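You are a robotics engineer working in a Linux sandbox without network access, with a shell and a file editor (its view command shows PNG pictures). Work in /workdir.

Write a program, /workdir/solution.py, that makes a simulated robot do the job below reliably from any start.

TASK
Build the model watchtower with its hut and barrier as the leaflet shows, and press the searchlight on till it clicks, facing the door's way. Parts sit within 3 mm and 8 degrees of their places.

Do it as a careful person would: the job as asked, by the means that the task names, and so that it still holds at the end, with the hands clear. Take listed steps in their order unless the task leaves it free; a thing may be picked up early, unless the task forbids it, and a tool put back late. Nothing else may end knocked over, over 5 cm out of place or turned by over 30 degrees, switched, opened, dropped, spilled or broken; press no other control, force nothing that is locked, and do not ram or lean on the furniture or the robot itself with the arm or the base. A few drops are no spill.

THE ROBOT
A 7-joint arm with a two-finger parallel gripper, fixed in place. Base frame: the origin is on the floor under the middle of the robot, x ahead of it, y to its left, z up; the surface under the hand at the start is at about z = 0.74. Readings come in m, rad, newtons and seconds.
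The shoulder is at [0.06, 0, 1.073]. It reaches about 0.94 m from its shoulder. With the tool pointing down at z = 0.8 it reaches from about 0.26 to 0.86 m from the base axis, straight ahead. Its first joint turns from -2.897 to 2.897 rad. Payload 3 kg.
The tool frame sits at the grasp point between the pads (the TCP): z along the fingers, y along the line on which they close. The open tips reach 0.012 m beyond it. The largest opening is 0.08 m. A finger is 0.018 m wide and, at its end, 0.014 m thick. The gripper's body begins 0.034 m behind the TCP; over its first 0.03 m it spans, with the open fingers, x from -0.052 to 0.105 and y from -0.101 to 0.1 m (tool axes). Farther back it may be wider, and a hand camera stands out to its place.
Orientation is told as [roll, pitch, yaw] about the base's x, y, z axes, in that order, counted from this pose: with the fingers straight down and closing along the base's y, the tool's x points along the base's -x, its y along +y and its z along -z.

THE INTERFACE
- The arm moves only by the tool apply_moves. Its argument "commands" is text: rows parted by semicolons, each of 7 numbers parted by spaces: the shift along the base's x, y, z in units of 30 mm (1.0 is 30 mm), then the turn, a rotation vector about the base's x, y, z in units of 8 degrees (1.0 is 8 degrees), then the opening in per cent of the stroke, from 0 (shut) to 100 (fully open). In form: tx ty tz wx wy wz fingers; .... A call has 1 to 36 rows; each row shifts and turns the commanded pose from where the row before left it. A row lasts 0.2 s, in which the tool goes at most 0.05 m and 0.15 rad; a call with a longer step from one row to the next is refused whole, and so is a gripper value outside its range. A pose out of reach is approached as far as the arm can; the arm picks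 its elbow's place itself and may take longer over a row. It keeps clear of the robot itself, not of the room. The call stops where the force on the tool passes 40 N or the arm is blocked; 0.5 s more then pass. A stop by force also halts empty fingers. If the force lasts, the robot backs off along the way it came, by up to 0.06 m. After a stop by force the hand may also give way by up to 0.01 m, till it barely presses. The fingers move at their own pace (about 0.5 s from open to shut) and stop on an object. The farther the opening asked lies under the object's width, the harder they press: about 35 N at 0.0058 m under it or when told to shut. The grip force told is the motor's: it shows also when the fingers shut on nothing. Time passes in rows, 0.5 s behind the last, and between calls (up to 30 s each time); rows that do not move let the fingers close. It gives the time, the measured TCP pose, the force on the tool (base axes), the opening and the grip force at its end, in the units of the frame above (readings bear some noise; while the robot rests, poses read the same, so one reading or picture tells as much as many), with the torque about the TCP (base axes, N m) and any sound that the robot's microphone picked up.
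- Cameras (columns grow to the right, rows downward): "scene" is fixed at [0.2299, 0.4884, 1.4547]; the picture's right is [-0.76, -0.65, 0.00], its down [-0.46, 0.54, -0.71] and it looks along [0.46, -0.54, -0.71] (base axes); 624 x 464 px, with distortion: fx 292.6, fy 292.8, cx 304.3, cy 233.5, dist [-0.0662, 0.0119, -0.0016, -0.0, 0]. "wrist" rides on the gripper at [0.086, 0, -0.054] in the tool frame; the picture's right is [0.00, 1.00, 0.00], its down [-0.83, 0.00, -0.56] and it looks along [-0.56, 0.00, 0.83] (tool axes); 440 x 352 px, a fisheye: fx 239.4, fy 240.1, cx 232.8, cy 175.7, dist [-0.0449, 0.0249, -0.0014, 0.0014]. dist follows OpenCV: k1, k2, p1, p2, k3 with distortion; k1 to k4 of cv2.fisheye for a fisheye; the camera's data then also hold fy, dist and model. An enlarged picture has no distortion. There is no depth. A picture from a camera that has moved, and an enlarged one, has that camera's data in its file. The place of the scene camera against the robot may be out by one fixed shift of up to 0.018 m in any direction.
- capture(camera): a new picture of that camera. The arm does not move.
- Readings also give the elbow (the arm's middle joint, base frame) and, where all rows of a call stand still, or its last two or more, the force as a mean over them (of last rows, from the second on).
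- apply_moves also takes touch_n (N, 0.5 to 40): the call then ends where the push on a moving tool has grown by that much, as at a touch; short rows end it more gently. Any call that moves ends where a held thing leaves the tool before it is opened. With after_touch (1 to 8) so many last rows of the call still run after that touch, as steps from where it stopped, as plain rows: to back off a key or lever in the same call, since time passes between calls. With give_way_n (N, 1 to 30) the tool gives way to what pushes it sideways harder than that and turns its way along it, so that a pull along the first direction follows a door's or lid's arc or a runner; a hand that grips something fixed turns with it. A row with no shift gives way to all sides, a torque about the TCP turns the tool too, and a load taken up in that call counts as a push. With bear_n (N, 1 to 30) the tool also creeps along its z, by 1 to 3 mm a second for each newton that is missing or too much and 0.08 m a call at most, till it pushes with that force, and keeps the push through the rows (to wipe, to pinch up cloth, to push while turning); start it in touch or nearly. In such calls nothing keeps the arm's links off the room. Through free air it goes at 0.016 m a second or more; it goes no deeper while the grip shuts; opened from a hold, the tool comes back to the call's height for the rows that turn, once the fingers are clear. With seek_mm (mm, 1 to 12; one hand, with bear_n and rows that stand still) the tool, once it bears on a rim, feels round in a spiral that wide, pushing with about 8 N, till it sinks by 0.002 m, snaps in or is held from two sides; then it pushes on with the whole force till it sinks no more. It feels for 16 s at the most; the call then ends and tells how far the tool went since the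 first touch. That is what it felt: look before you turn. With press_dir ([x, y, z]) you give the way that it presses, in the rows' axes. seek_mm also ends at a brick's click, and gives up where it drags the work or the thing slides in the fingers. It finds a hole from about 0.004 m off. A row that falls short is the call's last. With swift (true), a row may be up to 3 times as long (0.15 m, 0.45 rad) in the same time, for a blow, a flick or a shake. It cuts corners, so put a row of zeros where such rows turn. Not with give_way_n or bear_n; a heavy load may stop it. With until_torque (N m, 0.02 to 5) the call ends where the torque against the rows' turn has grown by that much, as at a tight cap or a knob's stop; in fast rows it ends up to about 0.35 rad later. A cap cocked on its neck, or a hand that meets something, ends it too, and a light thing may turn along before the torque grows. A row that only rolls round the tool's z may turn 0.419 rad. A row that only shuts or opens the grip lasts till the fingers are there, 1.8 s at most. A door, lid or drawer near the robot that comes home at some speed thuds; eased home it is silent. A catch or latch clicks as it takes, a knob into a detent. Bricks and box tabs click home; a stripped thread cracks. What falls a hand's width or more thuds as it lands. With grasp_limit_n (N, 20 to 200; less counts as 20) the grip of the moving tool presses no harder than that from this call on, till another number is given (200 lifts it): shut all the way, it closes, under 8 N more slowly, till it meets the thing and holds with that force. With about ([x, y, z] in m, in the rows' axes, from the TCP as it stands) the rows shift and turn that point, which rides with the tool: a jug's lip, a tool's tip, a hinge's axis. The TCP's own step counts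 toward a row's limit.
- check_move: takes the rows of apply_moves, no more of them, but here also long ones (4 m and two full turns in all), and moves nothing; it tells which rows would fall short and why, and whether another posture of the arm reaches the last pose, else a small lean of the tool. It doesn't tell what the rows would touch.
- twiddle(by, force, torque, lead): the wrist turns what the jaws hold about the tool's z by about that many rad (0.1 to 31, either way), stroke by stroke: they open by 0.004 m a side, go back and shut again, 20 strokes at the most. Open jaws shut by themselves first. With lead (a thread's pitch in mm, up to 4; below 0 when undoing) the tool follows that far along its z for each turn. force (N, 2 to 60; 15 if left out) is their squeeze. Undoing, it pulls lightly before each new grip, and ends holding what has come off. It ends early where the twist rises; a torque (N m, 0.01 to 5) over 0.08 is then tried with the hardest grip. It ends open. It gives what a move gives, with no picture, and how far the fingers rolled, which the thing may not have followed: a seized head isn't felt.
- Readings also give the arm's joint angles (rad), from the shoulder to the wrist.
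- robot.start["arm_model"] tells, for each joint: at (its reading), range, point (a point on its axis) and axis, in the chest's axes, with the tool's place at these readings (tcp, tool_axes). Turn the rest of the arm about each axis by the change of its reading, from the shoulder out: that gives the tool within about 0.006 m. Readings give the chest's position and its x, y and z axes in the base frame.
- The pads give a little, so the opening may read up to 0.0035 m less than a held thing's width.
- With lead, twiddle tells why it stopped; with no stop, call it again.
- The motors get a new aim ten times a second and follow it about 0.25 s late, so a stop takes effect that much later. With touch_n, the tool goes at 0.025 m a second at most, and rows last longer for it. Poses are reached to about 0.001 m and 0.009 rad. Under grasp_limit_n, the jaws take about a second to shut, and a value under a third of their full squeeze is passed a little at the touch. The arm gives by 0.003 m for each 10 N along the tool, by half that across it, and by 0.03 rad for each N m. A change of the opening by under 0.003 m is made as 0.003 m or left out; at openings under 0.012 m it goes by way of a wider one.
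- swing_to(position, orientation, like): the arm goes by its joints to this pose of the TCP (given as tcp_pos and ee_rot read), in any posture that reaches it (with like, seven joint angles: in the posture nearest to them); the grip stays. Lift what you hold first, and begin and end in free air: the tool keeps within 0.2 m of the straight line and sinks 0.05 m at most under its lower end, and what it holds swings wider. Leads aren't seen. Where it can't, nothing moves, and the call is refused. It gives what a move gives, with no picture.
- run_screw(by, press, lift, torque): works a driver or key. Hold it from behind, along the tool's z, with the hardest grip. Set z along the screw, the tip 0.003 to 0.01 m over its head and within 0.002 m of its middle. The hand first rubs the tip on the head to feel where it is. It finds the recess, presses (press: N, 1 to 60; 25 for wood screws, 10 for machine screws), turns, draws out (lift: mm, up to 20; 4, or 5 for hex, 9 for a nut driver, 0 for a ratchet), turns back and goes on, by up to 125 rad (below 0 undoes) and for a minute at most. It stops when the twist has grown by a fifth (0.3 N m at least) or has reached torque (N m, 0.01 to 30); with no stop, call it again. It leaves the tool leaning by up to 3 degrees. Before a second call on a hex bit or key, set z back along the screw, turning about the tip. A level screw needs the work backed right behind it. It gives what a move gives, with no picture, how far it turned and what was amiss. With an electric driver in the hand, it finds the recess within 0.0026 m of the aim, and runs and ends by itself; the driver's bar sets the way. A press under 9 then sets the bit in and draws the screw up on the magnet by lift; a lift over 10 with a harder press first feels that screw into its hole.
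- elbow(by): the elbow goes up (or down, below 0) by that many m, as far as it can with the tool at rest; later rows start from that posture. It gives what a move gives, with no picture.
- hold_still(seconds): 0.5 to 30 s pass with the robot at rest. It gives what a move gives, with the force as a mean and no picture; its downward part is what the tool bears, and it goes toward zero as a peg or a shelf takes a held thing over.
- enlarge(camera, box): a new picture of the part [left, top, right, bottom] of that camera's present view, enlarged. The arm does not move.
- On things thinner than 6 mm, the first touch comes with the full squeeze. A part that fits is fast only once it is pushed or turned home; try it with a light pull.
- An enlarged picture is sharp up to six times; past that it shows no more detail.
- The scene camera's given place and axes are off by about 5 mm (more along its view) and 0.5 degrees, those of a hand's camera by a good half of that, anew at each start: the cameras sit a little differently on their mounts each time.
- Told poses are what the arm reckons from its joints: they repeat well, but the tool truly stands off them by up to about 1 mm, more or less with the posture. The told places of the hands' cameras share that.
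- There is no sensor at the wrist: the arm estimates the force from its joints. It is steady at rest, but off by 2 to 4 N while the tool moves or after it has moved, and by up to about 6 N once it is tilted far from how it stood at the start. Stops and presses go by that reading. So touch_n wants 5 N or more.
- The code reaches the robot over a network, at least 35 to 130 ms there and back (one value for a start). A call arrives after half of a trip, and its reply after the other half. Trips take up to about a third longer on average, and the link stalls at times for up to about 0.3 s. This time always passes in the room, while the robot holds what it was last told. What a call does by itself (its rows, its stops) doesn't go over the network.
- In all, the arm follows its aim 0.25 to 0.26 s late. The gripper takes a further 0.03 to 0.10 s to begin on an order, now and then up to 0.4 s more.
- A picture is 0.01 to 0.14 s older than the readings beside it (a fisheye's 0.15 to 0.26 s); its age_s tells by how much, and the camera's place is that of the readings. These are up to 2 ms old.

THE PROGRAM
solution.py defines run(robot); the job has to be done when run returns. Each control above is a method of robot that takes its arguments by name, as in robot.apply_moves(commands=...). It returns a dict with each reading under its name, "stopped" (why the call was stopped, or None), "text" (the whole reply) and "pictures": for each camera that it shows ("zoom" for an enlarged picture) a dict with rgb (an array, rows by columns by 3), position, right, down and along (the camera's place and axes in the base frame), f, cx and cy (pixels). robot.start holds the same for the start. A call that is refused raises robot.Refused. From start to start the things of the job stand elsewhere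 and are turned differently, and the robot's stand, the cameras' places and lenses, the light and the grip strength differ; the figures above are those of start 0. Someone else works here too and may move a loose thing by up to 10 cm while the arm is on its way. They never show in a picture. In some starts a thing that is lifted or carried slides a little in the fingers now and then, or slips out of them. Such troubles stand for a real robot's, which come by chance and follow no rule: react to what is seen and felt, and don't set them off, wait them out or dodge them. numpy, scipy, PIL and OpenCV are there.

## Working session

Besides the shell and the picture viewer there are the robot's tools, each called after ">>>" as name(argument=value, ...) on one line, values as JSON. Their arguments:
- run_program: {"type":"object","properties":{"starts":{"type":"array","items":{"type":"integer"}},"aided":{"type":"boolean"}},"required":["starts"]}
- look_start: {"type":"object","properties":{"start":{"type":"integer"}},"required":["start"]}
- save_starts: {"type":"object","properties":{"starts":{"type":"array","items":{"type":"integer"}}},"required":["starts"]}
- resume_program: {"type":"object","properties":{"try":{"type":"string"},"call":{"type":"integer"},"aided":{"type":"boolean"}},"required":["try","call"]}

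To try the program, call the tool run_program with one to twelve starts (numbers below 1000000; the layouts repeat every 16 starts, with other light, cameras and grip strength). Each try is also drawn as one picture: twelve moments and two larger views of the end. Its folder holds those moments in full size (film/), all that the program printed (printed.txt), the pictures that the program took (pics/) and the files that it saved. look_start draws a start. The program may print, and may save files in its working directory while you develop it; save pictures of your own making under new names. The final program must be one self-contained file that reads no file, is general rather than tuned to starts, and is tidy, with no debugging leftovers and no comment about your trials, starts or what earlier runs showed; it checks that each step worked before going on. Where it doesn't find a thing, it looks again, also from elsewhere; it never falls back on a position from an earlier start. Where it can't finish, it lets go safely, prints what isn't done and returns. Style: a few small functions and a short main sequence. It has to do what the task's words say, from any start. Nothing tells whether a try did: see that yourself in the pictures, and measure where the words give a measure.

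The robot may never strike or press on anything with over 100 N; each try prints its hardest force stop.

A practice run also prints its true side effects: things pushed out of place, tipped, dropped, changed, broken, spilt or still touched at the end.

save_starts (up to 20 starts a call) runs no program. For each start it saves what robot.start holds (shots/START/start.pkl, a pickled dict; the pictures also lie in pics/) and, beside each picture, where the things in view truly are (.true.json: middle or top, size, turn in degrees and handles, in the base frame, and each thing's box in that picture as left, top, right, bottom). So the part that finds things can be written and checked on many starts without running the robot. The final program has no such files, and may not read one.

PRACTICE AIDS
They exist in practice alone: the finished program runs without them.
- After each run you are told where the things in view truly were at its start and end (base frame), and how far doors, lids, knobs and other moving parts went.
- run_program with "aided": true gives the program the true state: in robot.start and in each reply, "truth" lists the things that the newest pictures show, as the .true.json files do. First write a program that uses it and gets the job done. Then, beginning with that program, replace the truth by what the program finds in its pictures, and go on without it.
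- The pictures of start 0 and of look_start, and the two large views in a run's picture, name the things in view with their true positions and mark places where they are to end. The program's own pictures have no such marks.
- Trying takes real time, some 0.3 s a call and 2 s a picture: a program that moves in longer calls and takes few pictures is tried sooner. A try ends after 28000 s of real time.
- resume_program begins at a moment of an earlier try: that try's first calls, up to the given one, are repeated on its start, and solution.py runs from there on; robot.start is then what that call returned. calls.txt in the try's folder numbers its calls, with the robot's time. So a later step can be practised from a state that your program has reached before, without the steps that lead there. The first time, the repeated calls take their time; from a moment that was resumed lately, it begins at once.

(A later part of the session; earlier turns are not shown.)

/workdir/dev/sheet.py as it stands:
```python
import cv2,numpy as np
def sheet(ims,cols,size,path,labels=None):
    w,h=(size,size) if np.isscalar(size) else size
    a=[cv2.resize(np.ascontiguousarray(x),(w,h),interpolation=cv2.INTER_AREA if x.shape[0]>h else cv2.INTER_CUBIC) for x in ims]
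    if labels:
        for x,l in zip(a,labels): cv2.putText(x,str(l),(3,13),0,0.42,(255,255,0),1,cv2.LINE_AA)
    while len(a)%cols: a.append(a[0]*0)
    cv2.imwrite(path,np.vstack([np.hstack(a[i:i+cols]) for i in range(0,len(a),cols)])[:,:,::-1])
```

```bash
cd /workdir; cat src/8_build.py; cat dev/debug.py dev/lib.py dev/resume.py
```

```text
# ---------------------------------------------------------------- taking and putting

IN_HAND = np.array([5 * MM, 1.5 * MM, 5 * MM, 1 * DEG, 8 * DEG, 1 * DEG])
STANDING = np.array([4 * MM, 4 * MM, 1.5 * MM, 0.3 * DEG, 0.3 * DEG, 4 * DEG])
SIDEWAYS = [frame((0, y * MM, 0)) for y in (0, -3, 3)]
SLIDES = [frame((x * MM, 0, z * MM), (0, turn * DEG, 0))
          for x, z, turn in itertools.product((-5, 0, 5), (-5, 0, 5, 10), (-24, -12, 0, 12, 24))]
FEELERS = np.array([(0, 0), (1.5, 0), (-1.5, 0), (0, 1.5), (0, -1.5), (3, 0), (-3, 0)]) * MM


def note(*words):
    pass


def approach(bench, tool, posture):
    """Travels to stand back from a tool pose, in the posture meant for it."""
    bench.travel(backed(tool), bench.arm.solve([backed(tool)], posture)[0][0])
    bench.mind_forearm(tool)


def let_go(bench, opening):
    """Opens the fingers just enough and draws them back along their length."""
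    bench.arm.set_fingers(opening)
    bench.held = None
    bench.arm.follow([backed(bench.arm.tool)], stride=0.015)
    bench.arm.set_fingers(STROKE)


def sight(bench, part, plan):
    """Looks at the part from close by; tells if, as far as can be seen, it lies as the plan supposed."""
    pose = bench.poses[part]
    bench.arm.set_fingers(STROKE)
    approach(bench, pose @ plan.grasp, plan.postures[0])
    views = [bench.snap(bench.middle(part), part.shape.radius + 0.015)]
    if edge_support(part.shape, pose, views)[1] < 0.04:
        return True
    tilting = 1 if on_foot(pose) else 8
    seen = relocated(part.shape, pose, views, 6 * MM, STANDING * [1, 1, 0.3, tilting, tilting, 1])
    note("take", part, pose, seen, views)
    if match(part.shape, seen, views) < 0.5:
        bench.lose(part, bench.middle(part))
        raise Trouble(f"the {part.name} is not where it was")
    bench.poses[part] = grounded(part, seen)
    gap, turn = apart(seen, pose)
    return gap < 4 * MM and turn < 5 * DEG


def pinch(bench, part, plan):
    """Goes in from the near look and shuts the fingers; tells if nothing was in their way."""
    arm, tool = bench.arm, bench.poses[part] @ plan.grasp
    arm.set_fingers(plan.taking)
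    stopped = arm.follow([backed(tool, BACK * 0.75), tool], stride=5 * MM, touch_n=10)
    if not stopped:
        arm.set_fingers(plan.span - 0.015)
    note("grip", part, arm.width - plan.span, arm.state)
    return not stopped


def drag(bench, part, plan):
    """Pulls the part over the table to the plan's goal, where it has to be found anew."""
    if pinch(bench, part, plan):
        bench.arm.follow([plan.goal @ plan.grasp], stride=5 * MM, touch_n=12)
    bench.lose(part, bench.arm.tool[:3, 3])
    let_go(bench, plan.taking)


def grip(bench, part, plan):
    """Takes the part in the fingers and checks its width."""
    arm = bench.arm
    if not pinch(bench, part, plan) or abs(arm.width - plan.span + MM) > 3 * MM:
        bench.lose(part, bench.middle(part))
        let_go(bench, max(plan.taking, arm.width + 6 * MM))
        raise Trouble(f"the fingers did not close on the {part.name}")
    bench.held, bench.grasp, bench.span = part, inverse(bench.poses.pop(part)) @ arm.tool, plan.span


def find_in_fingers(bench, view):
    """Learns how the held part sits in the fingers, unless it is hidden; if it seems to have slid, searches wider."""
    shape, tool = bench.held.shape, bench.arm.tool
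    guess, fits = tool @ inverse(bench.grasp), []
    if edge_support(shape, guess, [view])[1] < 0.06:
        return
    for slides in (SIDEWAYS, SLIDES):
        fits += [fitted(shape, tool @ slide @ inverse(bench.grasp), [view], IN_HAND, tool) for slide in slides]
        seen = max(fits, key=lambda pose: evidence(shape, pose, [view]) - 2 * apart(pose, guess)[0])
        if match(shape, seen, [view]) > 0.7:
            break
    note("held", bench.held, guess, seen, [view])
    if match(shape, seen, [view]) < 0.45:
        raise Trouble(f"the {bench.held.name} cannot be made out in the fingers")
    bench.grasp = inverse(seen) @ tool
    view.screens = [(other, seen if other is shape else pose) for other, pose in view.screens]


def look_down(bench, goal):
    """Looks at the held part and at what it is to stand on, and learns how it sits in the fingers."""
    part = bench.held
    middle, below = carry(bench.arm.tool @ inverse(bench.grasp), part.shape.middle), carry(goal, (0, 0, -0.01))
    view = bench.snap((middle + below) / 2, max(part.shape.radius, 0.04) + np.linalg.norm(middle - below) / 2)
    find_in_fingers(bench, view)
    return view


def find_support(bench, support, view):
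    """The pose in which a view shows a built part. If the model has been pushed a little, notes that."""
    noted = bench.poses[support]
    seen = fitted(support.shape, noted, [view], STANDING)
    if match(support.shape, seen, [view]) < 0.62:
        shifted = relocated(support.shape, noted, [view], 12 * MM, STANDING, np.array([-2, 0, 2]) * DEG)
        seen = shifted if match(support.shape, shifted, [view]) > 0.62 else seen
    note("support", support, noted, seen, [view])
    confirmed, total = edge_support(support.shape, seen, [view])
    if confirmed < (0.3 if support is ROOF else 0.55) * total - 0.03:
        raise Trouble(f"the {support.name} is not where it was")
    if apart(seen, noted)[0] > 2.5 * MM:
        bench.shift_model(support, seen)
    return seen


def goal_of(bench, plan):
    """The goal of the held part, with the model where it is now known to be."""
    seats = bench.held.alike(bench.seat(bench.held)) if plan.final else [plan.goal]
    return min(seats, key=lambda seat: apart(seat, plan.goal)[1])


def line_up(bench, plan):
    """Takes the held part to where the camera sees it and its goal; gives the goal as the picture shows it."""
    part, goal = bench.held, goal_of(bench, plan)
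    approach(bench, raised(goal, hover_of(part, plan)) @ bench.grasp, plan.postures[1])
    view = look_down(bench, goal)
    if plan.final:
        link = inverse(bench.poses[part.under]) @ goal
        goal = levelled(find_support(bench, part.under, view) @ link)
    if bench.slack(hand(goal_of(bench, plan) @ bench.grasp, plan.leaving), cloud_of(bench.poses)) < -3.5 * MM:
        raise Trouble(f"the {part.name} has slid too far in the fingers")
    return goal


def refined(bench, plan, goal):
    """The goal after another look from just above it, if that shows enough of the part below."""
    view = look_down(bench, goal)
    if not plan.final:
        return goal
    support = bench.held.under
    link = inverse(bench.poses[support]) @ goal_of(bench, plan)
    seen = fitted(support.shape, goal @ inverse(link), [view], STANDING / 3)
    note("support", support, goal @ inverse(link), seen, [view])
    return levelled(seen @ link) if edge_support(support.shape, seen, [view])[0] > 0.1 else goal


def hover_of(part, plan):
    return (part.peg_height if plan.final else 0) + 3 * MM


def lower(bench, plan, turn):
    """Sets the held part down, feeling for the peg in a cross that is turned so far; tells if it went down."""
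    arm, part, hover = bench.arm, bench.held, hover_of(bench.held, plan)
    force, entered, steps = (15, 6.5 * MM, 0.7 * FEELERS) if part is LAMP and plan.final else (10, 2.8 * MM, FEELERS)
    goal = line_up(bench, plan)
    above = raised(goal, hover + 8 * MM) @ bench.grasp
    stopped = arm.follow([backed(above, 0.04), above, raised(above, -8 * MM)], stride=5 * MM, touch_n=12)
    bench.check()
    for step in [] if stopped else steps:
        goal = refined(bench, plan, goal)
        cross = spin(bearing(goal[:3, 3] - carry(arm.tool, CAMERA[:3, 3])) + turn)
        tool = frame(carry(cross, (*step, 0))) @ goal @ bench.grasp
        note("aim", part, difference(arm.tool, raised(tool, hover)))
        stopped = arm.follow([raised(tool, hover - MM), raised(tool, -10 * MM)], stride=1.5 * MM, touch_n=force)
        note("down", part, stopped, difference(tool, arm.tool), arm.state)
        bench.check()
        height = arm.tool[2, 3] - tool[2, 3]
        if height > -7 * MM and (height < entered or not plan.final):
            return True
        bench.move([raised(arm.tool, max(hover - height, 2 * MM))])
        if not -7 * MM < height < hover - 0.5 * MM:
            break
    bench.move([raised(arm.tool, 5 * MM), backed(raised(arm.tool, 5 * MM))], stride=0.015)
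    return False


def ease_off(arm):
    """Takes back what the arm has given under its push."""
    if arm.upthrust > 5:
        arm.follow([raised(arm.tool, arm.upthrust * 0.27 * MM)], stride=3 * MM)


def push_till_click(arm):
    """Pushes down, a little harder each time, till a click is heard or the push is firm."""
    for _ in range(15):
        if arm.clicked or arm.upthrust > 31 or arm.follow([raised(arm.tool, -1.5 * MM)], stride=MM):
            break
        note("push", arm.upthrust, arm.tool[2, 3], arm.clicked)


def press(bench):
    """Presses on the searchlight, which sits on its pin, with the shut fingertips."""
    arm = bench.arm
    tops = [raised(bench.seat(LAMP), 0.05) @ spin(quarter * np.pi / 2) @ DOWN for quarter in range(4)]
    joints, ease = arm.postures(tops)
    top = tops[ease.argmax()]
    approach(bench, top, joints[ease.argmax()])
    arm.set_fingers(0)
    arm.follow([raised(top, 0.02), top], stride=3 * MM, touch_n=8)
    push_till_click(arm)
    arm.follow([backed(top)], stride=0.01)
    arm.set_fingers(STROKE)


def verify(bench, part):
    if astray(bench, part):
        bench.lose(part, bench.middle(part))
        raise Trouble(f"the {part.name} does not sit where it should")


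def put(bench, plan):
    """Sets the held part down at the plan's goal and lets go."""
    arm, part = bench.arm, bench.held
    arm.clicked = False
    if not any(lower(bench, plan, turn * DEG) for turn in (0, 60, 120)):
        raise Trouble(f"the {part.name} does not go down")
    if part is LAMP and plan.final:
        push_till_click(arm)
    ease_off(arm)
    bench.poses[part] = bench.seat(part) if plan.final else plan.goal
    let_go(bench, plan.leaving)
    if not plan.final:
        verify(bench, part)


def tip_out(bench, plan):
    """Holds the part leaning just over the table and lets it settle on a better side, to be found anew."""
    tool = plan.goal @ bench.grasp
    approach(bench, raised(tool, 0.01), plan.postures[1])
    bench.arm.follow([raised(tool, 0.01), tool], stride=4 * MM, touch_n=10)
    bench.check()
    bench.lose(bench.held, tool[:3, 3])
    let_go(bench, plan.leaving)


def put_back(bench, tool, plan):
    """Sets the held part down where the tool took it or, failing that, right below the hand."""
    arm, part = bench.arm, bench.held
    try:
        approach(bench, raised(tool, 0.02), plan.postures[0])
        arm.follow([raised(tool, 0.02), raised(tool, -0.01)], stride=4 * MM, touch_n=10)
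    except Trouble:
        arm.follow([raised(arm.tool, TABLE - arm.tool[2, 3])], stride=5 * MM, touch_n=8)
    bench.lose(part, arm.tool[:3, 3])
    let_go(bench, plan.taking)


def carry_out(bench, part, plan):
    """Takes the part and puts it as planned. Whatever happens, the hand ends empty."""
    grip(bench, part, plan)
    taken = bench.arm.tool
    try:
        bench.move([raised(taken, LIFT)], stride=0.02)
        (tip_out if plan.tipped else put)(bench, plan)
    finally:
        if bench.held:
            put_back(bench, taken, plan)


# ---------------------------------------------------------------- the job

def seated(bench, part):
    """Whether a part is known to be on its seat; the searchlight may still stand high on its pin."""
    if part not in bench.poses or part.under not in bench.built:
        return False
    gap, turn = part.off(bench.poses[part], bench.seat(part))
    return gap < (8 if part is LAMP else 4) * MM and turn < 7 * DEG


def candidates(bench, due):
    """Parts worth carrying now: those that the model would shut in, the one that is due, and then its neighbours."""
    if due not in bench.poses:
        raise Trouble(f"the {due.name} is not to be seen")
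    later = [part for part in STEPS[STEPS.index(due) + 1:] if part in bench.poses and part not in bench.built]
    yield from (part for part in later if shut_in(bench, part))
    yield due
    gaps = {part: np.linalg.norm(bench.middle(part) - bench.middle(due)) for part in later}
    yield from (part for part in sorted(later, key=gaps.get) if gaps[part] < 0.13)
    bench.impasses[due] += 1
    raise Trouble(f"no grasp reaches the {due.name}")


def move_one(bench, due):
    """Moves one part once, for the sake of the part that is due."""
    for part in candidates(bench, due):
        plan = next_carry(bench, part)
        note("plan", part, plan)
        if plan:
            bench.failures[part, plan.family] += 0.5
            if sight(bench, part, plan):
                (drag if plan.dragged else carry_out)(bench, part, plan)
            return


def advance(bench):
    """Finds what is lost, moves a part if need be, and checks off the part that is due once it sits."""
    find_lost(bench)
    due = next(part for part in STEPS if part not in bench.built)
    if not seated(bench, due):
        move_one(bench, due)
    if seated(bench, due):
        bench.poses[due] = bench.seat(due)
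        if due is LAMP and not bench.arm.clicked:
            press(bench)
        verify(bench, due)
        bench.built.append(due)


def build(bench):
    """Works till all parts sit, looking the model over after any trouble and at the end."""
    for part in STEPS:
        if part not in bench.poses:
            bench.lose(part, bench.middle(BASE) - 0.16 * bench.poses[LEAFLET][:3, 1])
    doubt, idle = False, 0
    while idle < 10:
        count = len(bench.built)
        try:
            if doubt or LAMP in bench.built:
                review(bench)
            doubt = False
            if len(bench.built) > len(STEPS):
                return
            advance(bench)
        except (Trouble, bench.arm.robot.Refused) as trouble:
            note("TROUBLE", trouble)
            print(f"Trying anew: {trouble}.")
            doubt = True
        idle = 0 if len(bench.built) > count else idle + 1
    raise Trouble("ten tries in a row brought no part to its seat")


def run(robot):
    bench = Bench(robot)
    try:
        find_base(bench)
        find_leaflet(bench)
        calibrate(bench)
        build(bench)
    except (Trouble, robot.Refused) as trouble:
        print(f"Giving up: {trouble}.")
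    undone = [part.name for part in STEPS if part not in bench.built]
    print(f"Not in place: {', '.join(undone)}." if undone else "All parts are in place.")
    if not undone and not bench.arm.clicked:
        print("The searchlight was pressed, but not heard to click.")
# appended after the sources for practice runs: logs to log.txt and saves overlays
import sys as _sys, time as _time, pickle as _pickle, traceback as _tb
np.set_printoptions(suppress=True,linewidth=200,precision=1)
_IMS=[];_LAB=[];_B=[];_T={};_N=[0];_LOG=open('log.txt','w');_SUM=[];_VIEWS=[]
_print=print
def _log(*w): _print(*w,file=_LOG,flush=True)
print=_log
def _draw(v,sh,pose):
    im=v.rgb.astype(np.uint8).copy(); _,px,al,ln=v.edges_of(sh,pose)
    for p,a,l in zip(px,al,ln):
        if np.abs(p).max()<5000 and l<500: cv2.line(im,tuple(((p-a*l*.2)*16).astype(int)),tuple(((p+a*l*.2)*16).astype(int)),(0,255,255),1,cv2.LINE_AA,4)
    return cv2.imencode('.jpg',im)[1]
def _d(a,b):
    s,t=difference(a,b); return '%s %s'%(s/MM,t/DEG)
def _tr(p):
    t=_T.get(p.name); return '' if not t else 'T%s y%d t%d'%((np.array(t['centre'])*1000).astype(int),t['yaw'],t['tilt'])
def _state():
    b=_B[0]
    return dict(poses={p.name:q for p,q in b.poses.items()},mount=b.mount,built=[p.name for p in b.built],lost={p.name:q for p,q in b.lost.items()},held=b.held and b.held.name,grasp=b.grasp,span=b.span,joints=b.arm.joints)
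_STATES={}
def note(tag,*w):
    b=_B[0]; pre='%d %.0fs %s'%(_N[0],b.arm.state['time'],tag)
    if tag in('take','held','support','after','seen'):
        p,a,s,V=w
        if not V: return _log(pre,p.name,'no view')
        c,t=edge_support(p.shape,s,V)
        _log(pre,p.name,_d(a,s),'m%.2f/%.2f'%(c/(t+.01),t),*((carry(s,p.shape.middle)/MM,_tr(p)) if tag!='held' else ())); _IMS.append(_draw(V[-1],p.shape,s)); _LAB.append('%d %s %s'%(_N[0],tag,p.name))
    elif tag=='plan':
        p,c=w; _STATES[_N[0]]=_state()
        _log(pre,p.name,c and '%s grasp %s z%s x%s span%.0f open%.0f/%.0f goal%s up%.1f j3 %.1f/%.1f'%('FINAL' if c.final else 'DRAG' if c.dragged else 'TIP' if c.tipped else 'STOP',c.grasp[:3,3]/MM,c.grasp[:3,2],c.grasp[:3,0],c.span/MM,c.taking/MM,c.leaving/MM,c.goal[:3,3]/MM,c.goal[2,2],c.postures[0][2],c.postures[1][2]),'cpu%.0f'%_time.process_time())
        if c and not c.final: _SUM.append(('drag:' if c.dragged else 'tip:' if c.tipped else 'stop:')+p.name.split()[-1])
    elif tag=='grip': _log(pre,'%.1f'%(w[1]/MM),w[2]['gripper_force'],w[2]['contact_force'])
    elif tag=='aim': _log(pre,w[1][0]/MM,w[1][1]/DEG)
    elif tag=='down': _log(pre,'T' if 'asked' in str(w[1]) else str(w[1])[:40],w[2][0]/MM,w[2][1]/DEG,w[3]['contact_force'])
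    elif tag=='survey':
        _log(pre,'mount',_d(np.eye(4),b.mount),'missing',[p.name for p in STEPS if p not in b.poses])
    else:
        _log(pre,*w)
        if tag=='TROUBLE':
            _SUM.append('#%d %s'%(_N[0],str(w[0])[:60])); _STATES[_N[0]]=_state()
            if sum(x[0]=='#' for x in _SUM)>=7: raise SystemError('dev limit')
_KNOWN={'stopped','text','time','tcp_pos','ee_rot','contact_force','torque','gripper_width','gripper_force','joint angles','elbow','chest position','chest axes','pictures','truth'}
class _Robot:
    def __init__(s,r): s.r=r; s.start=r.start; s.Refused=r.Refused
    def __getattr__(s,n):
        f=getattr(s.r,n)
        def g(**k):
            _N[0]+=1
            if _N[0]>1200: raise SystemError('dev calls')
            try: out=f(**k)
            except s.Refused as e: _log('  #%d'%_N[0],n,'REFUSED',str(e)[:200],k,_B[0].arm.joints.tolist()); raise
            if n=='swing_to' and np.abs(np.array(k['like'])-out['joint angles']).max()>.2: _log('  ~%d'%_N[0],'like',np.array(k['like']),'got',np.array(out['joint angles']),'from',_B[0].arm.joints)
            if n=='apply_moves':
                a=_B[0].arm; q=np.array(out['joint angles']); e=a.solve(a.chain(q[None])[2],a.joints)[0][0]
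                if np.abs(e-q).max()>.25: _log('  ~%d'%_N[0],'rows expected',e,'got',q,'from',a.joints)
            tr=out.get('truth') or []
            for t in (tr['things'] if isinstance(tr,dict) else tr): _T[t['name']]=t
            extra={k:v for k,v in out.items() if k not in _KNOWN and not any(x in k for x in ('times;','joints allow','mean force'))}
            extra={k:v for k,v in extra.items() if 'stop' not in k}; st=str(out.get('stopped'))
            if extra or st!='None' and 'as was asked' not in st: _log('  #%d'%_N[0],n,st[:90],extra or '')
            return out
        return g
_run=run; _init=Bench.__init__
def _new(self,robot): _init(self,robot); _B[:]=[self]
Bench.__init__=_new
def run(robot):
    t=_time.process_time()
    try: _run(_Robot(robot))
    except Exception: _log(_tb.format_exc()); _SUM.append('EXC '+_tb.format_exc().strip().splitlines()[-1][:100])
    finally:
        _print('cpu %.0f'%(_time.process_time()-t),'built',len(_B[0].built)-1,_SUM)
        _STATES[_N[0]]=_state()
        _pickle.dump((_IMS,_LAB),open('ims.pkl','wb')); _pickle.dump(dict(states=_STATES,start=robot.start,truth=_T),open('states.pkl','wb'))
import glob,sys,os,pickle,json,time
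sys.path.insert(0,'/workdir/dev')
from sheet import sheet
for _f in sorted(glob.glob('/workdir/src/*.py')): exec(compile(open(_f).read(),_f,'exec'))
ALL={p.name:p for p in [BASE,LEAFLET]+STEPS}
def true_pose(t):
    p=ALL[t['name']]
    if p is LEAFLET: return frame(t['centre'][:2]+[TABLE])@spin(t['yaw']*DEG)@frame((0,-p.shape.middle[1],0))
    if t['tilt']>30: return frame(t['centre'])@spin(t['yaw']*DEG)@frame(turn=(0,-np.pi/2,0))@frame(-p.shape.middle)
    return frame(t['centre'][:2]+[TABLE if t['foot_top_z'][0]<0.742 else t['foot_top_z'][0]])@spin(t['yaw']*DEG)@frame(-p.shape.middle*[1,1,0])
def truth_of(i):
    T={}
    for c in ['scene','wrist']:
        for t in json.load(open(f'/workdir/shots/{i%16}/pics/000_{c}.true.json'))['things']: T[t['name']]=t
    return T
def draw(v,items,k=1,col=(0,255,255)):
    im=cv2.resize(v.rgb.astype(np.uint8),None,fx=k,fy=k,interpolation=cv2.INTER_CUBIC)
    for sh,pose in items:
        _,px,al,ln=v.edges_of(sh,pose,screened=sh not in (PALM,FINGER))
        for p,a,l in zip(px,al,ln):
            if np.abs(p).max()<5000 and l<500: cv2.line(im,tuple((((p-a*l*.2+.5)*k-.5)*16).astype(int)),tuple((((p+a*l*.2+.5)*k-.5)*16).astype(int)),col,1,cv2.LINE_AA,4)
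    return im

def run_dir(name): return sorted(glob.glob('/workdir/runs/'+name+'*'))[0]
def run_states(name): return pickle.load(open(run_dir(name)+'/states.pkl','rb'))
def run_views(name,mount=None):
    out={}
    if mount is None: mount=list(run_states(name)['states'].values())[-1]['mount']
    for f in sorted(glob.glob(run_dir(name)+'/pics/*zoom.png')):
        j=json.load(open(f[:-4]+'.json')); out[int(os.path.basename(f).split('_')[0])]=(f,j,mount)
    return out
def load_view(e):
    f,j,mount=e; p={k:np.array(v) if isinstance(v,list) else v for k,v in j.items()}; p['rgb']=cv2.imread(f)[:,:,::-1]
    return View(p,mount)
def bench_at(name,call=None):
    d=run_states(name); s=d['states'][call or max(d['states'])]
    class R: start=d['start']
    b=Bench(R); A={p.name:p for p in STEPS+[BASE,LEAFLET,WALLS,SCENE_CAMERA]}|{'wall':WALLS}
    b.poses={A[n]:p for n,p in s['poses'].items()}; b.mount=s['mount']; b.built=[A[n] for n in s['built']]; b.lost={A[n]:p for n,p in s['lost'].items()}
    b.held=s['held'] and A[s['held']]; b.grasp=s['grasp']; b.span=s['span']
    t=b.arm.chain(s['joints'][None])[2][0]
    b.arm.state=dict(b.arm.state,**{'joint angles':s['joints'],'tcp_pos':t[:3,3],'ee_rot':Rotation.from_matrix((t@DOWN)[:3,:3]).as_euler('xyz'),'gripper_width':s['span'] if s['held'] else .08})
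    if s['held']: b.arm.opening=s['span']-.01
    return b
np.set_printoptions(suppress=True,linewidth=200,precision=2)

def _resumed(robot):
    import glob
    name,call=open('/workdir/dev/resume.txt').read().split()[:2]
    d=_pickle.load(open(glob.glob('/workdir/runs/'+name+'*')[0]+'/states.pkl','rb')); s=d['states'][int(call)]
    r=_Robot(robot); now=r.start; r.start=d['start']; b=Bench(r); _N[0]=int(call)
    A={p.name:p for p in STEPS+[BASE,LEAFLET,WALLS,SCENE_CAMERA]}|{'wall':WALLS}
    b.arm.state=now; b.arm.opening=min(STROKE,b.arm.width+0.001) if not s['held'] else s['span']-0.01
    b.poses={A[n]:p for n,p in s['poses'].items()}; b.mount=s['mount']; b.built=[A[n] for n in s['built']]; b.lost={A[n]:p for n,p in s['lost'].items()}
    b.surveys=1; b.held=s['held'] and A[s['held']]; b.grasp=s['grasp']; b.span=s['span']
    return b,d['start']
def run(robot):
    b,start=_resumed(robot)
    try: _go(b)
    except Exception: _log(_tb.format_exc()); _SUM.append('EXC '+_tb.format_exc()[-120:])
    finally:
        _print('built',len(b.built)-1,_SUM)
        _STATES[_N[0]]=_state()
        _pickle.dump((_IMS,_LAB),open('ims.pkl','wb')); _pickle.dump(dict(states=_STATES,start=start,truth=_T),open('states.pkl','wb'))
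def _go(b): build(b)
```

```bash
cd /workdir; cat src/3_vision.py
```

```text
# ---------------------------------------------------------------- pictures

def sample(image, pixels):
    """Colours at sub-pixel places."""
    flat = pixels.reshape(-1, 2).astype(np.float32)
    rows = np.resize(flat, (len(flat) // 1024 + 1, 1024, 2))
    found = cv2.remap(image, rows, None, cv2.INTER_LINEAR, borderMode=cv2.BORDER_REPLICATE)
    return found.reshape(-1, 3)[:len(flat)].reshape(*pixels.shape[:-1], 3)


def toned(light):
    """Light on a scale where equal steps are equal contrasts."""
    return np.log(np.sqrt(light) + 24)


class View:
    """An enlarged picture, its camera, and the (shape, pose) pairs known to stand in its way."""

    def __init__(self, picture, mount=np.eye(4), screens=()):
        self.rgb = picture["rgb"].astype(np.float32)
        self.light = cv2.GaussianBlur((self.rgb + 1) ** 2, (0, 0), 0.8)
        self.tone = toned(self.light)
        self.grey = np.median(self.tone[::4, ::4], axis=(0, 1))
        self.size = np.array(self.rgb.shape[1::-1])
        self.focal, self.centre = picture["f"], np.array([picture["cx"], picture["cy"]])
        axes = np.array([picture[axis] for axis in ("right", "down", "along")]).T
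        self.told = frame(picture["position"], Rotation.from_matrix(axes).as_rotvec())
        self.pose = self.told @ mount
        self.screens = list(screens)
        self.maps = {}

    @property
    def eye(self):
        return self.pose[:3, 3]

    def local(self, points):
        return (points - self.eye) @ self.pose[:3, :3]

    def pixels(self, points):
        local = self.local(points)
        return local[..., :2] / np.maximum(local[..., 2:], MM) * self.focal + self.centre

    def on_level(self, pixels, height):
        """Where the rays through these pixels meet a level plane."""
        rays = np.c_[(pixels - self.centre) / self.focal, np.ones(len(pixels))] @ self.pose[:3, :3].T
        return self.eye + rays * (height - self.eye[2]) / np.minimum(rays[:, 2:], -0.01)

    def scale(self, point):
        """Pixels per metre at a point."""
        return self.focal / max(self.local(point)[2], 0.02)

    def shows(self, points, owner=None):
        """Which points lie in the picture with no screen, save their owner, before them."""
        pixels = self.pixels(points)
        free = ((pixels > 3) & (pixels < self.size - 4)).all(1)
        for shape, pose in self.screens:
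            if shape is not owner and free.any():
                back = inverse(pose)
                free[free] = ~shape.hides(carry(back, points[free]), carry(back, self.eye), shape.shade)
        return free

    def edges_of(self, shape, pose, screened=True):
        """Places, pixels, picture directions and lengths of the edge marks in sight."""
        seen = shape.marks_seen_from(carry(inverse(pose), self.eye))
        points, spans = carry(pose, shape.marks[seen]), shape.spans[seen] @ pose[:3, :3].T
        if screened:
            free = self.shows(points, shape)
            points, spans = points[free], spans[free]
        strokes = self.pixels(points + spans / 2) - self.pixels(points - spans / 2)
        return points, self.pixels(points), unit(strokes), np.linalg.norm(strokes, axis=1)

    def nearest_edges(self, pixels, along, lengths, reach):
        """Offset (pixels) and contrast of the likeliest picture edge across each mark."""
        steps = np.arange(-np.ceil(reach) - 2, np.ceil(reach) + 3)
        taps = np.linspace(-0.4, 0.4, 5)[:, None] * (along * lengths[:, None])[:, None, None]
        across = steps[:, None, None] * (along @ [[0, 1], [-1, 0]])[:, None, None]
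        profile = sample(self.light, pixels[:, None, None] + across + taps).mean(2)
        slope, contrast = (np.linalg.norm(p[:, 2:] - p[:, :-2], axis=2) for p in (profile, toned(profile)))
        before, here, after = slope[:, :-2], slope[:, 1:-1], slope[:, 2:]
        peaks = np.where((here >= before) & (here > after), contrast[:, 1:-1], 0)
        best = np.argmax(np.sqrt(peaks) * np.exp(-(steps[2:-2] / reach) ** 2), axis=1)
        before, here, after, peak = (a[np.arange(len(best)), best] for a in (before, here, after, peaks))
        fraction = (after - before) / np.maximum(4 * here - 2 * (before + after), 1e-6)
        return steps[2:-2][best] + fraction * (peak > 0), peak


def firmness(contrast):
    return contrast ** 2 / (contrast ** 2 + 0.06 ** 2)


def edge_terms(view, shape, pose, reach):
    """For each mark in sight: its place, the way it would have to move, how far (m), and a weight."""
    points, pixels, along, lengths = view.edges_of(shape, pose)
    if not len(points):
        return np.zeros((0, 3)), np.zeros((0, 3)), np.zeros(0), np.zeros(0)
    scale = view.scale(pose[:3, 3])
    reach = max(reach * scale, 1.5)
    offsets, contrast = view.nearest_edges(pixels, along, lengths, reach)
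    across, local = along @ [[0, 1], [-1, 0]], view.local(points)
    ways = np.c_[across, -np.sum(across * local[:, :2], axis=1) / local[:, 2]] @ view.pose[:3, :3].T
    weights = firmness(contrast) * np.minimum(lengths / scale / (3 * MM), 1.5) / (1 + (2.5 * offsets / reach) ** 2)
    return points, ways, offsets * local[:, 2] / view.focal, weights


LOOSE = np.array([20 * MM, 20 * MM, 1 * MM, 0.2 * DEG, 0.2 * DEG, 30 * DEG])
FREE = np.array([8 * MM, 8 * MM, 8 * MM, 2 * DEG, 2 * DEG, 5 * DEG])
ASKEW = np.array([8 * MM, 8 * MM, 8 * MM, 15 * DEG, 15 * DEG, 15 * DEG])
REACHES = np.array([3, 2.5, 2, 1.5, 1, 1, 0.6, 0.6, 0.4]) * MM


def fitted(shape, guess, views, play=LOOSE, axes=np.eye(4), reaches=REACHES):
    """The pose whose edges lie on the pictures' edges; play is the guess's doubt along and about the axes."""
    basis = np.kron(np.eye(2), axes[:3, :3])
    stiffness = basis @ np.diag(play ** -2.0) @ basis.T
    pose = guess
    for reach in reaches:
        normal, pull = stiffness.copy(), stiffness @ np.concatenate(difference(pose, guess))
        for view in views:
            points, ways, gaps, weights = edge_terms(view, shape, pose, reach)
            levers = np.c_[ways, np.cross(points - pose[:3, 3], ways)]
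            weighted = levers.T * weights / (0.3 * MM + reach) ** 2
            normal, pull = normal + weighted @ levers, pull + weighted @ gaps
        step = np.linalg.solve(normal, pull)
        pose = nudged(pose, step[:3], step[3:])
    return pose


# ---------------------------------------------------------------- recognising

def edge_maps(view, shrink):
    """For eight directions, how clearly an edge of that direction lies near each pixel of the shrunk picture."""
    if shrink not in view.maps:
        small = cv2.resize(view.tone, None, fx=shrink, fy=shrink, interpolation=cv2.INTER_AREA)
        right, down = (cv2.Sobel(small, -1, *order) / 4 for order in ((1, 0), (0, 1)))
        slopes = [np.linalg.norm(down * np.cos(a) - right * np.sin(a), axis=2) for a in np.arange(8) * np.pi / 8]
        maps = [cv2.dilate(firmness(np.maximum(slopes[i] - 1.5 * slopes[i - 4], 0)), np.ones((2, 2))) for i in range(8)]
        view.maps[shrink] = np.array([np.pad(m - 0.6 * cv2.GaussianBlur(m, (0, 0), 5), 1) for m in maps], np.float32)
    return view.maps[shrink]


def searched(shape, stances, view, centre, radius, cell=2 * MM, keep=2):
    """The stances (poses about the origin), shifted level to within radius of centre, that best match the edges."""
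    shrink = min(1, round(1.3 / (cell * view.scale(centre)), 2))
    maps = edge_maps(view, shrink)
    focal, middles = np.float32(view.focal * shrink), ((view.centre + 0.5) * shrink + 1.5).astype(np.float32)
    line = np.arange(-radius, radius + cell / 2, cell)
    shifts = np.array([(x, y, 0) for x in line for y in line if np.hypot(x, y) <= radius])
    steps, found = (shifts @ view.pose[:3, :3]).astype(np.float32).T[:, :, None], []
    for stance in stances:
        pose = frame((*centre[:2], 0)) @ stance
        points, _, along, lengths = view.edges_of(shape, pose, screened=False)
        chosen = np.searchsorted(np.cumsum(lengths), (np.arange(90) + 0.5) / 90 * lengths.sum())
        x, y, z = view.local(points[chosen]).astype(np.float32).T[:, None] + steps
        columns, rows = ((a / z * focal + middle).clip(0, count - 1).astype(np.int32)
                         for a, middle, count in zip((x, y), middles, maps.shape[:0:-1]))
        directions = (np.round(bearing(along[chosen].T) * 8 / np.pi) % 8).astype(np.int32)
        scores = maps.ravel()[(directions * maps.shape[1] + rows) * maps.shape[2] + columns].mean(1)
        found.append((scores.max(), frame(shifts[scores.argmax()]) @ pose))
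    best = []
    for _, pose in sorted(found, key=lambda f: -f[0]):
        if len(best) < keep and all(d > 5 * cell or a > 20 * DEG for d, a in (apart(pose, other) for other in best)):
            best.append(pose)
    return best


def edge_support(shape, pose, views, within=0.5 * MM):
    """The length (m) of the shape's edges that the pictures confirm, and the length in sight."""
    confirmed = total = 0
    for view in views:
        _, pixels, along, lengths = view.edges_of(shape, pose)
        if len(pixels):
            scale = view.scale(carry(pose, shape.middle))
            near = max(within * scale, 1.2)
            offsets, contrast = view.nearest_edges(pixels, along, lengths, 1.5 * near)
            confirmed += lengths @ (firmness(1.5 * contrast) * np.exp(-(offsets / near) ** 4)) / scale
            total += lengths.sum() / scale
    return confirmed, total


def tints(view, pixels):
    """Brightness, redness and yellowness at pixels, against the grey of the table."""
    red, green, blue = np.moveaxis(sample(view.tone, pixels) - view.grey, -1, 0)
    return np.stack([(red + green) / 2, red - green, green - blue], -1)


def tint_of(shape, pose, views, colour):
    """The tints that the views show where the shape has this colour; not a number if none shows most of it."""
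    found = []
    for view in views:
        seen = shape.spots_seen_from(carry(inverse(pose), view.eye))
        points = carry(pose, shape.spots[seen[shape.colours[seen] == colour]])
        points = points[view.shows(points, shape)]
        if len(points) > 0.6 * np.sum(shape.colours == colour):
            found += list(tints(view, view.pixels(points)))
    return np.median(found, axis=0) if found else np.full(3, np.nan)


def unrest(view):
    """How strongly corners, and edges of any kind, show round each pixel, known things apart."""
    grid = np.dstack(np.meshgrid(*(np.arange(2, length, 4) for length in view.size)))
    bare = view.shows(view.on_level(grid.reshape(-1, 2), TABLE)).reshape(grid.shape[:2])
    bare = cv2.resize(cv2.erode(bare.astype(np.float32), np.ones((3, 3))), view.size) > 0.99
    right, down = (cv2.Sobel(view.tone, -1, *order) / 4 * bare[..., None] for order in ((1, 0), (0, 1)))
    slope = np.sqrt(np.sum(right ** 2 + down ** 2, axis=2)) + 1e-6
    xx, xy, yy = (cv2.GaussianBlur(firmness(slope / 2.5) / slope ** 2 * np.sum(a * b, axis=2), (0, 0), 9)
                  for a, b in ((right, right), (right, down), (down, down)))
    return (xx + yy) / 2 - np.hypot((xx - yy) / 2, xy), xx + yy


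def plain_share(view, edges, places, radius):
    """For each place, the share of a ring about it that shows bare grey table, and the share that is in sight."""
    angles = np.arange(24) * np.pi / 12
    rings = places[:, None] + radius * np.c_[np.cos(angles), np.sin(angles), 0 * angles]
    pixels, shown = view.pixels(rings), view.shows(rings.reshape(-1, 3)).reshape(-1, len(angles))
    smooth = sample(cv2.merge([edges] * 3), pixels)[..., 0] < 0.13
    grey = np.abs(tints(view, pixels)[..., 1:]).max(-1) < 0.1
    return (smooth & grey & shown).mean(1), shown.mean(1)


def lone_corners(view):
    """Places of corners, the strongest first: the clear ones amid bare table, and the doubtful ones."""
    corners, edges = unrest(view)
    rows, columns = np.nonzero((corners == cv2.dilate(corners, np.ones((15, 15)))) & (corners > 0.05))
    order = np.argsort(-corners[rows, columns])
    spots, clear = view.on_level(np.c_[columns, rows][order], TABLE + 0.02), corners[rows, columns][order] > 0.075
    free = view.shows(spots)
    if not free.any():
        return [], []
    plain, shown = plain_share(view, edges, spots, 0.06)
    likely = free & clear & (plain > 0.52 * shown)
    return spots[likely], spots[free & ~likely & (plain > np.where(clear, 0.1, 0.52) * shown)]


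def stances(part, rests, step):
    """The part lying on the table at the origin in each of these ways, turned all round."""
    return [spin(angle) @ raised(rest, TABLE) for rest in rests
            for angle in np.arange(0, np.pi / 2 if part.square and abs(rest[2, 2]) > 0.99 else 2 * np.pi, step)]


def evidence(shape, pose, views, within=0.5 * MM):
    """The length (m) of edges that speak for the pose, less those that speak against it."""
    confirmed, total = edge_support(shape, pose, views, within)
    return confirmed - total / 2


def match(shape, pose, views, within=0.5 * MM):
    """The share of the edges in sight that the pictures confirm."""
    confirmed, total = edge_support(shape, pose, views, within)
    return confirmed / (total + 0.01)


def relocated(shape, guess, views, radius, play=LOOSE, turns=(0,)):
    """The best fit within a level shift of radius from the guess."""
    turned = [spin(turn) @ frame((*-guess[:2, 3], 0)) @ guess for turn in turns]
    found = searched(shape, turned, views[-1], guess[:3, 3], radius, max(2 * MM, shape.radius / 35), 3)
    return max((fitted(shape, pose, views, play) for pose in [guess] + found), key=lambda p: match(shape, p, views))


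def mount_error(shape, pose, views):
    """The wrist camera's offset from its told place, from views of one thing that lies on the table."""
    sightings = []
    for view in views:
        seen = relocated(shape, pose, [view], 25 * MM, FREE, np.arange(-3, 4) * DEG)
        seen = fitted(shape, seen, [view], FREE)
        if match(shape, seen, [view]) > 0.55:
            sightings.append((view.told, inverse(view.pose) @ seen))
    if len(sightings) < 3:
        raise Trouble("the base is not where it was")

    def misfits(x):
        thing, mount = frame((x[0], x[1], TABLE)) @ spin(x[2]), frame(x[3:6], x[6:])
        gaps = [difference(thing, told @ mount @ local) for told, local in sightings]
        return np.concatenate([np.r_[shift / (0.5 * MM), turn / (0.25 * DEG)] for shift, turn in gaps]
                              + [x[3:6] / (3 * MM), x[6:] / (0.35 * DEG)])

    x = least_squares(misfits, np.r_[pose[:2, 3], bearing(pose[:, 0]), np.zeros(6)], loss="soft_l1", f_scale=2).x
    return frame(x[3:6], x[6:]), frame((x[0], x[1], TABLE)) @ spin(x[2])
```

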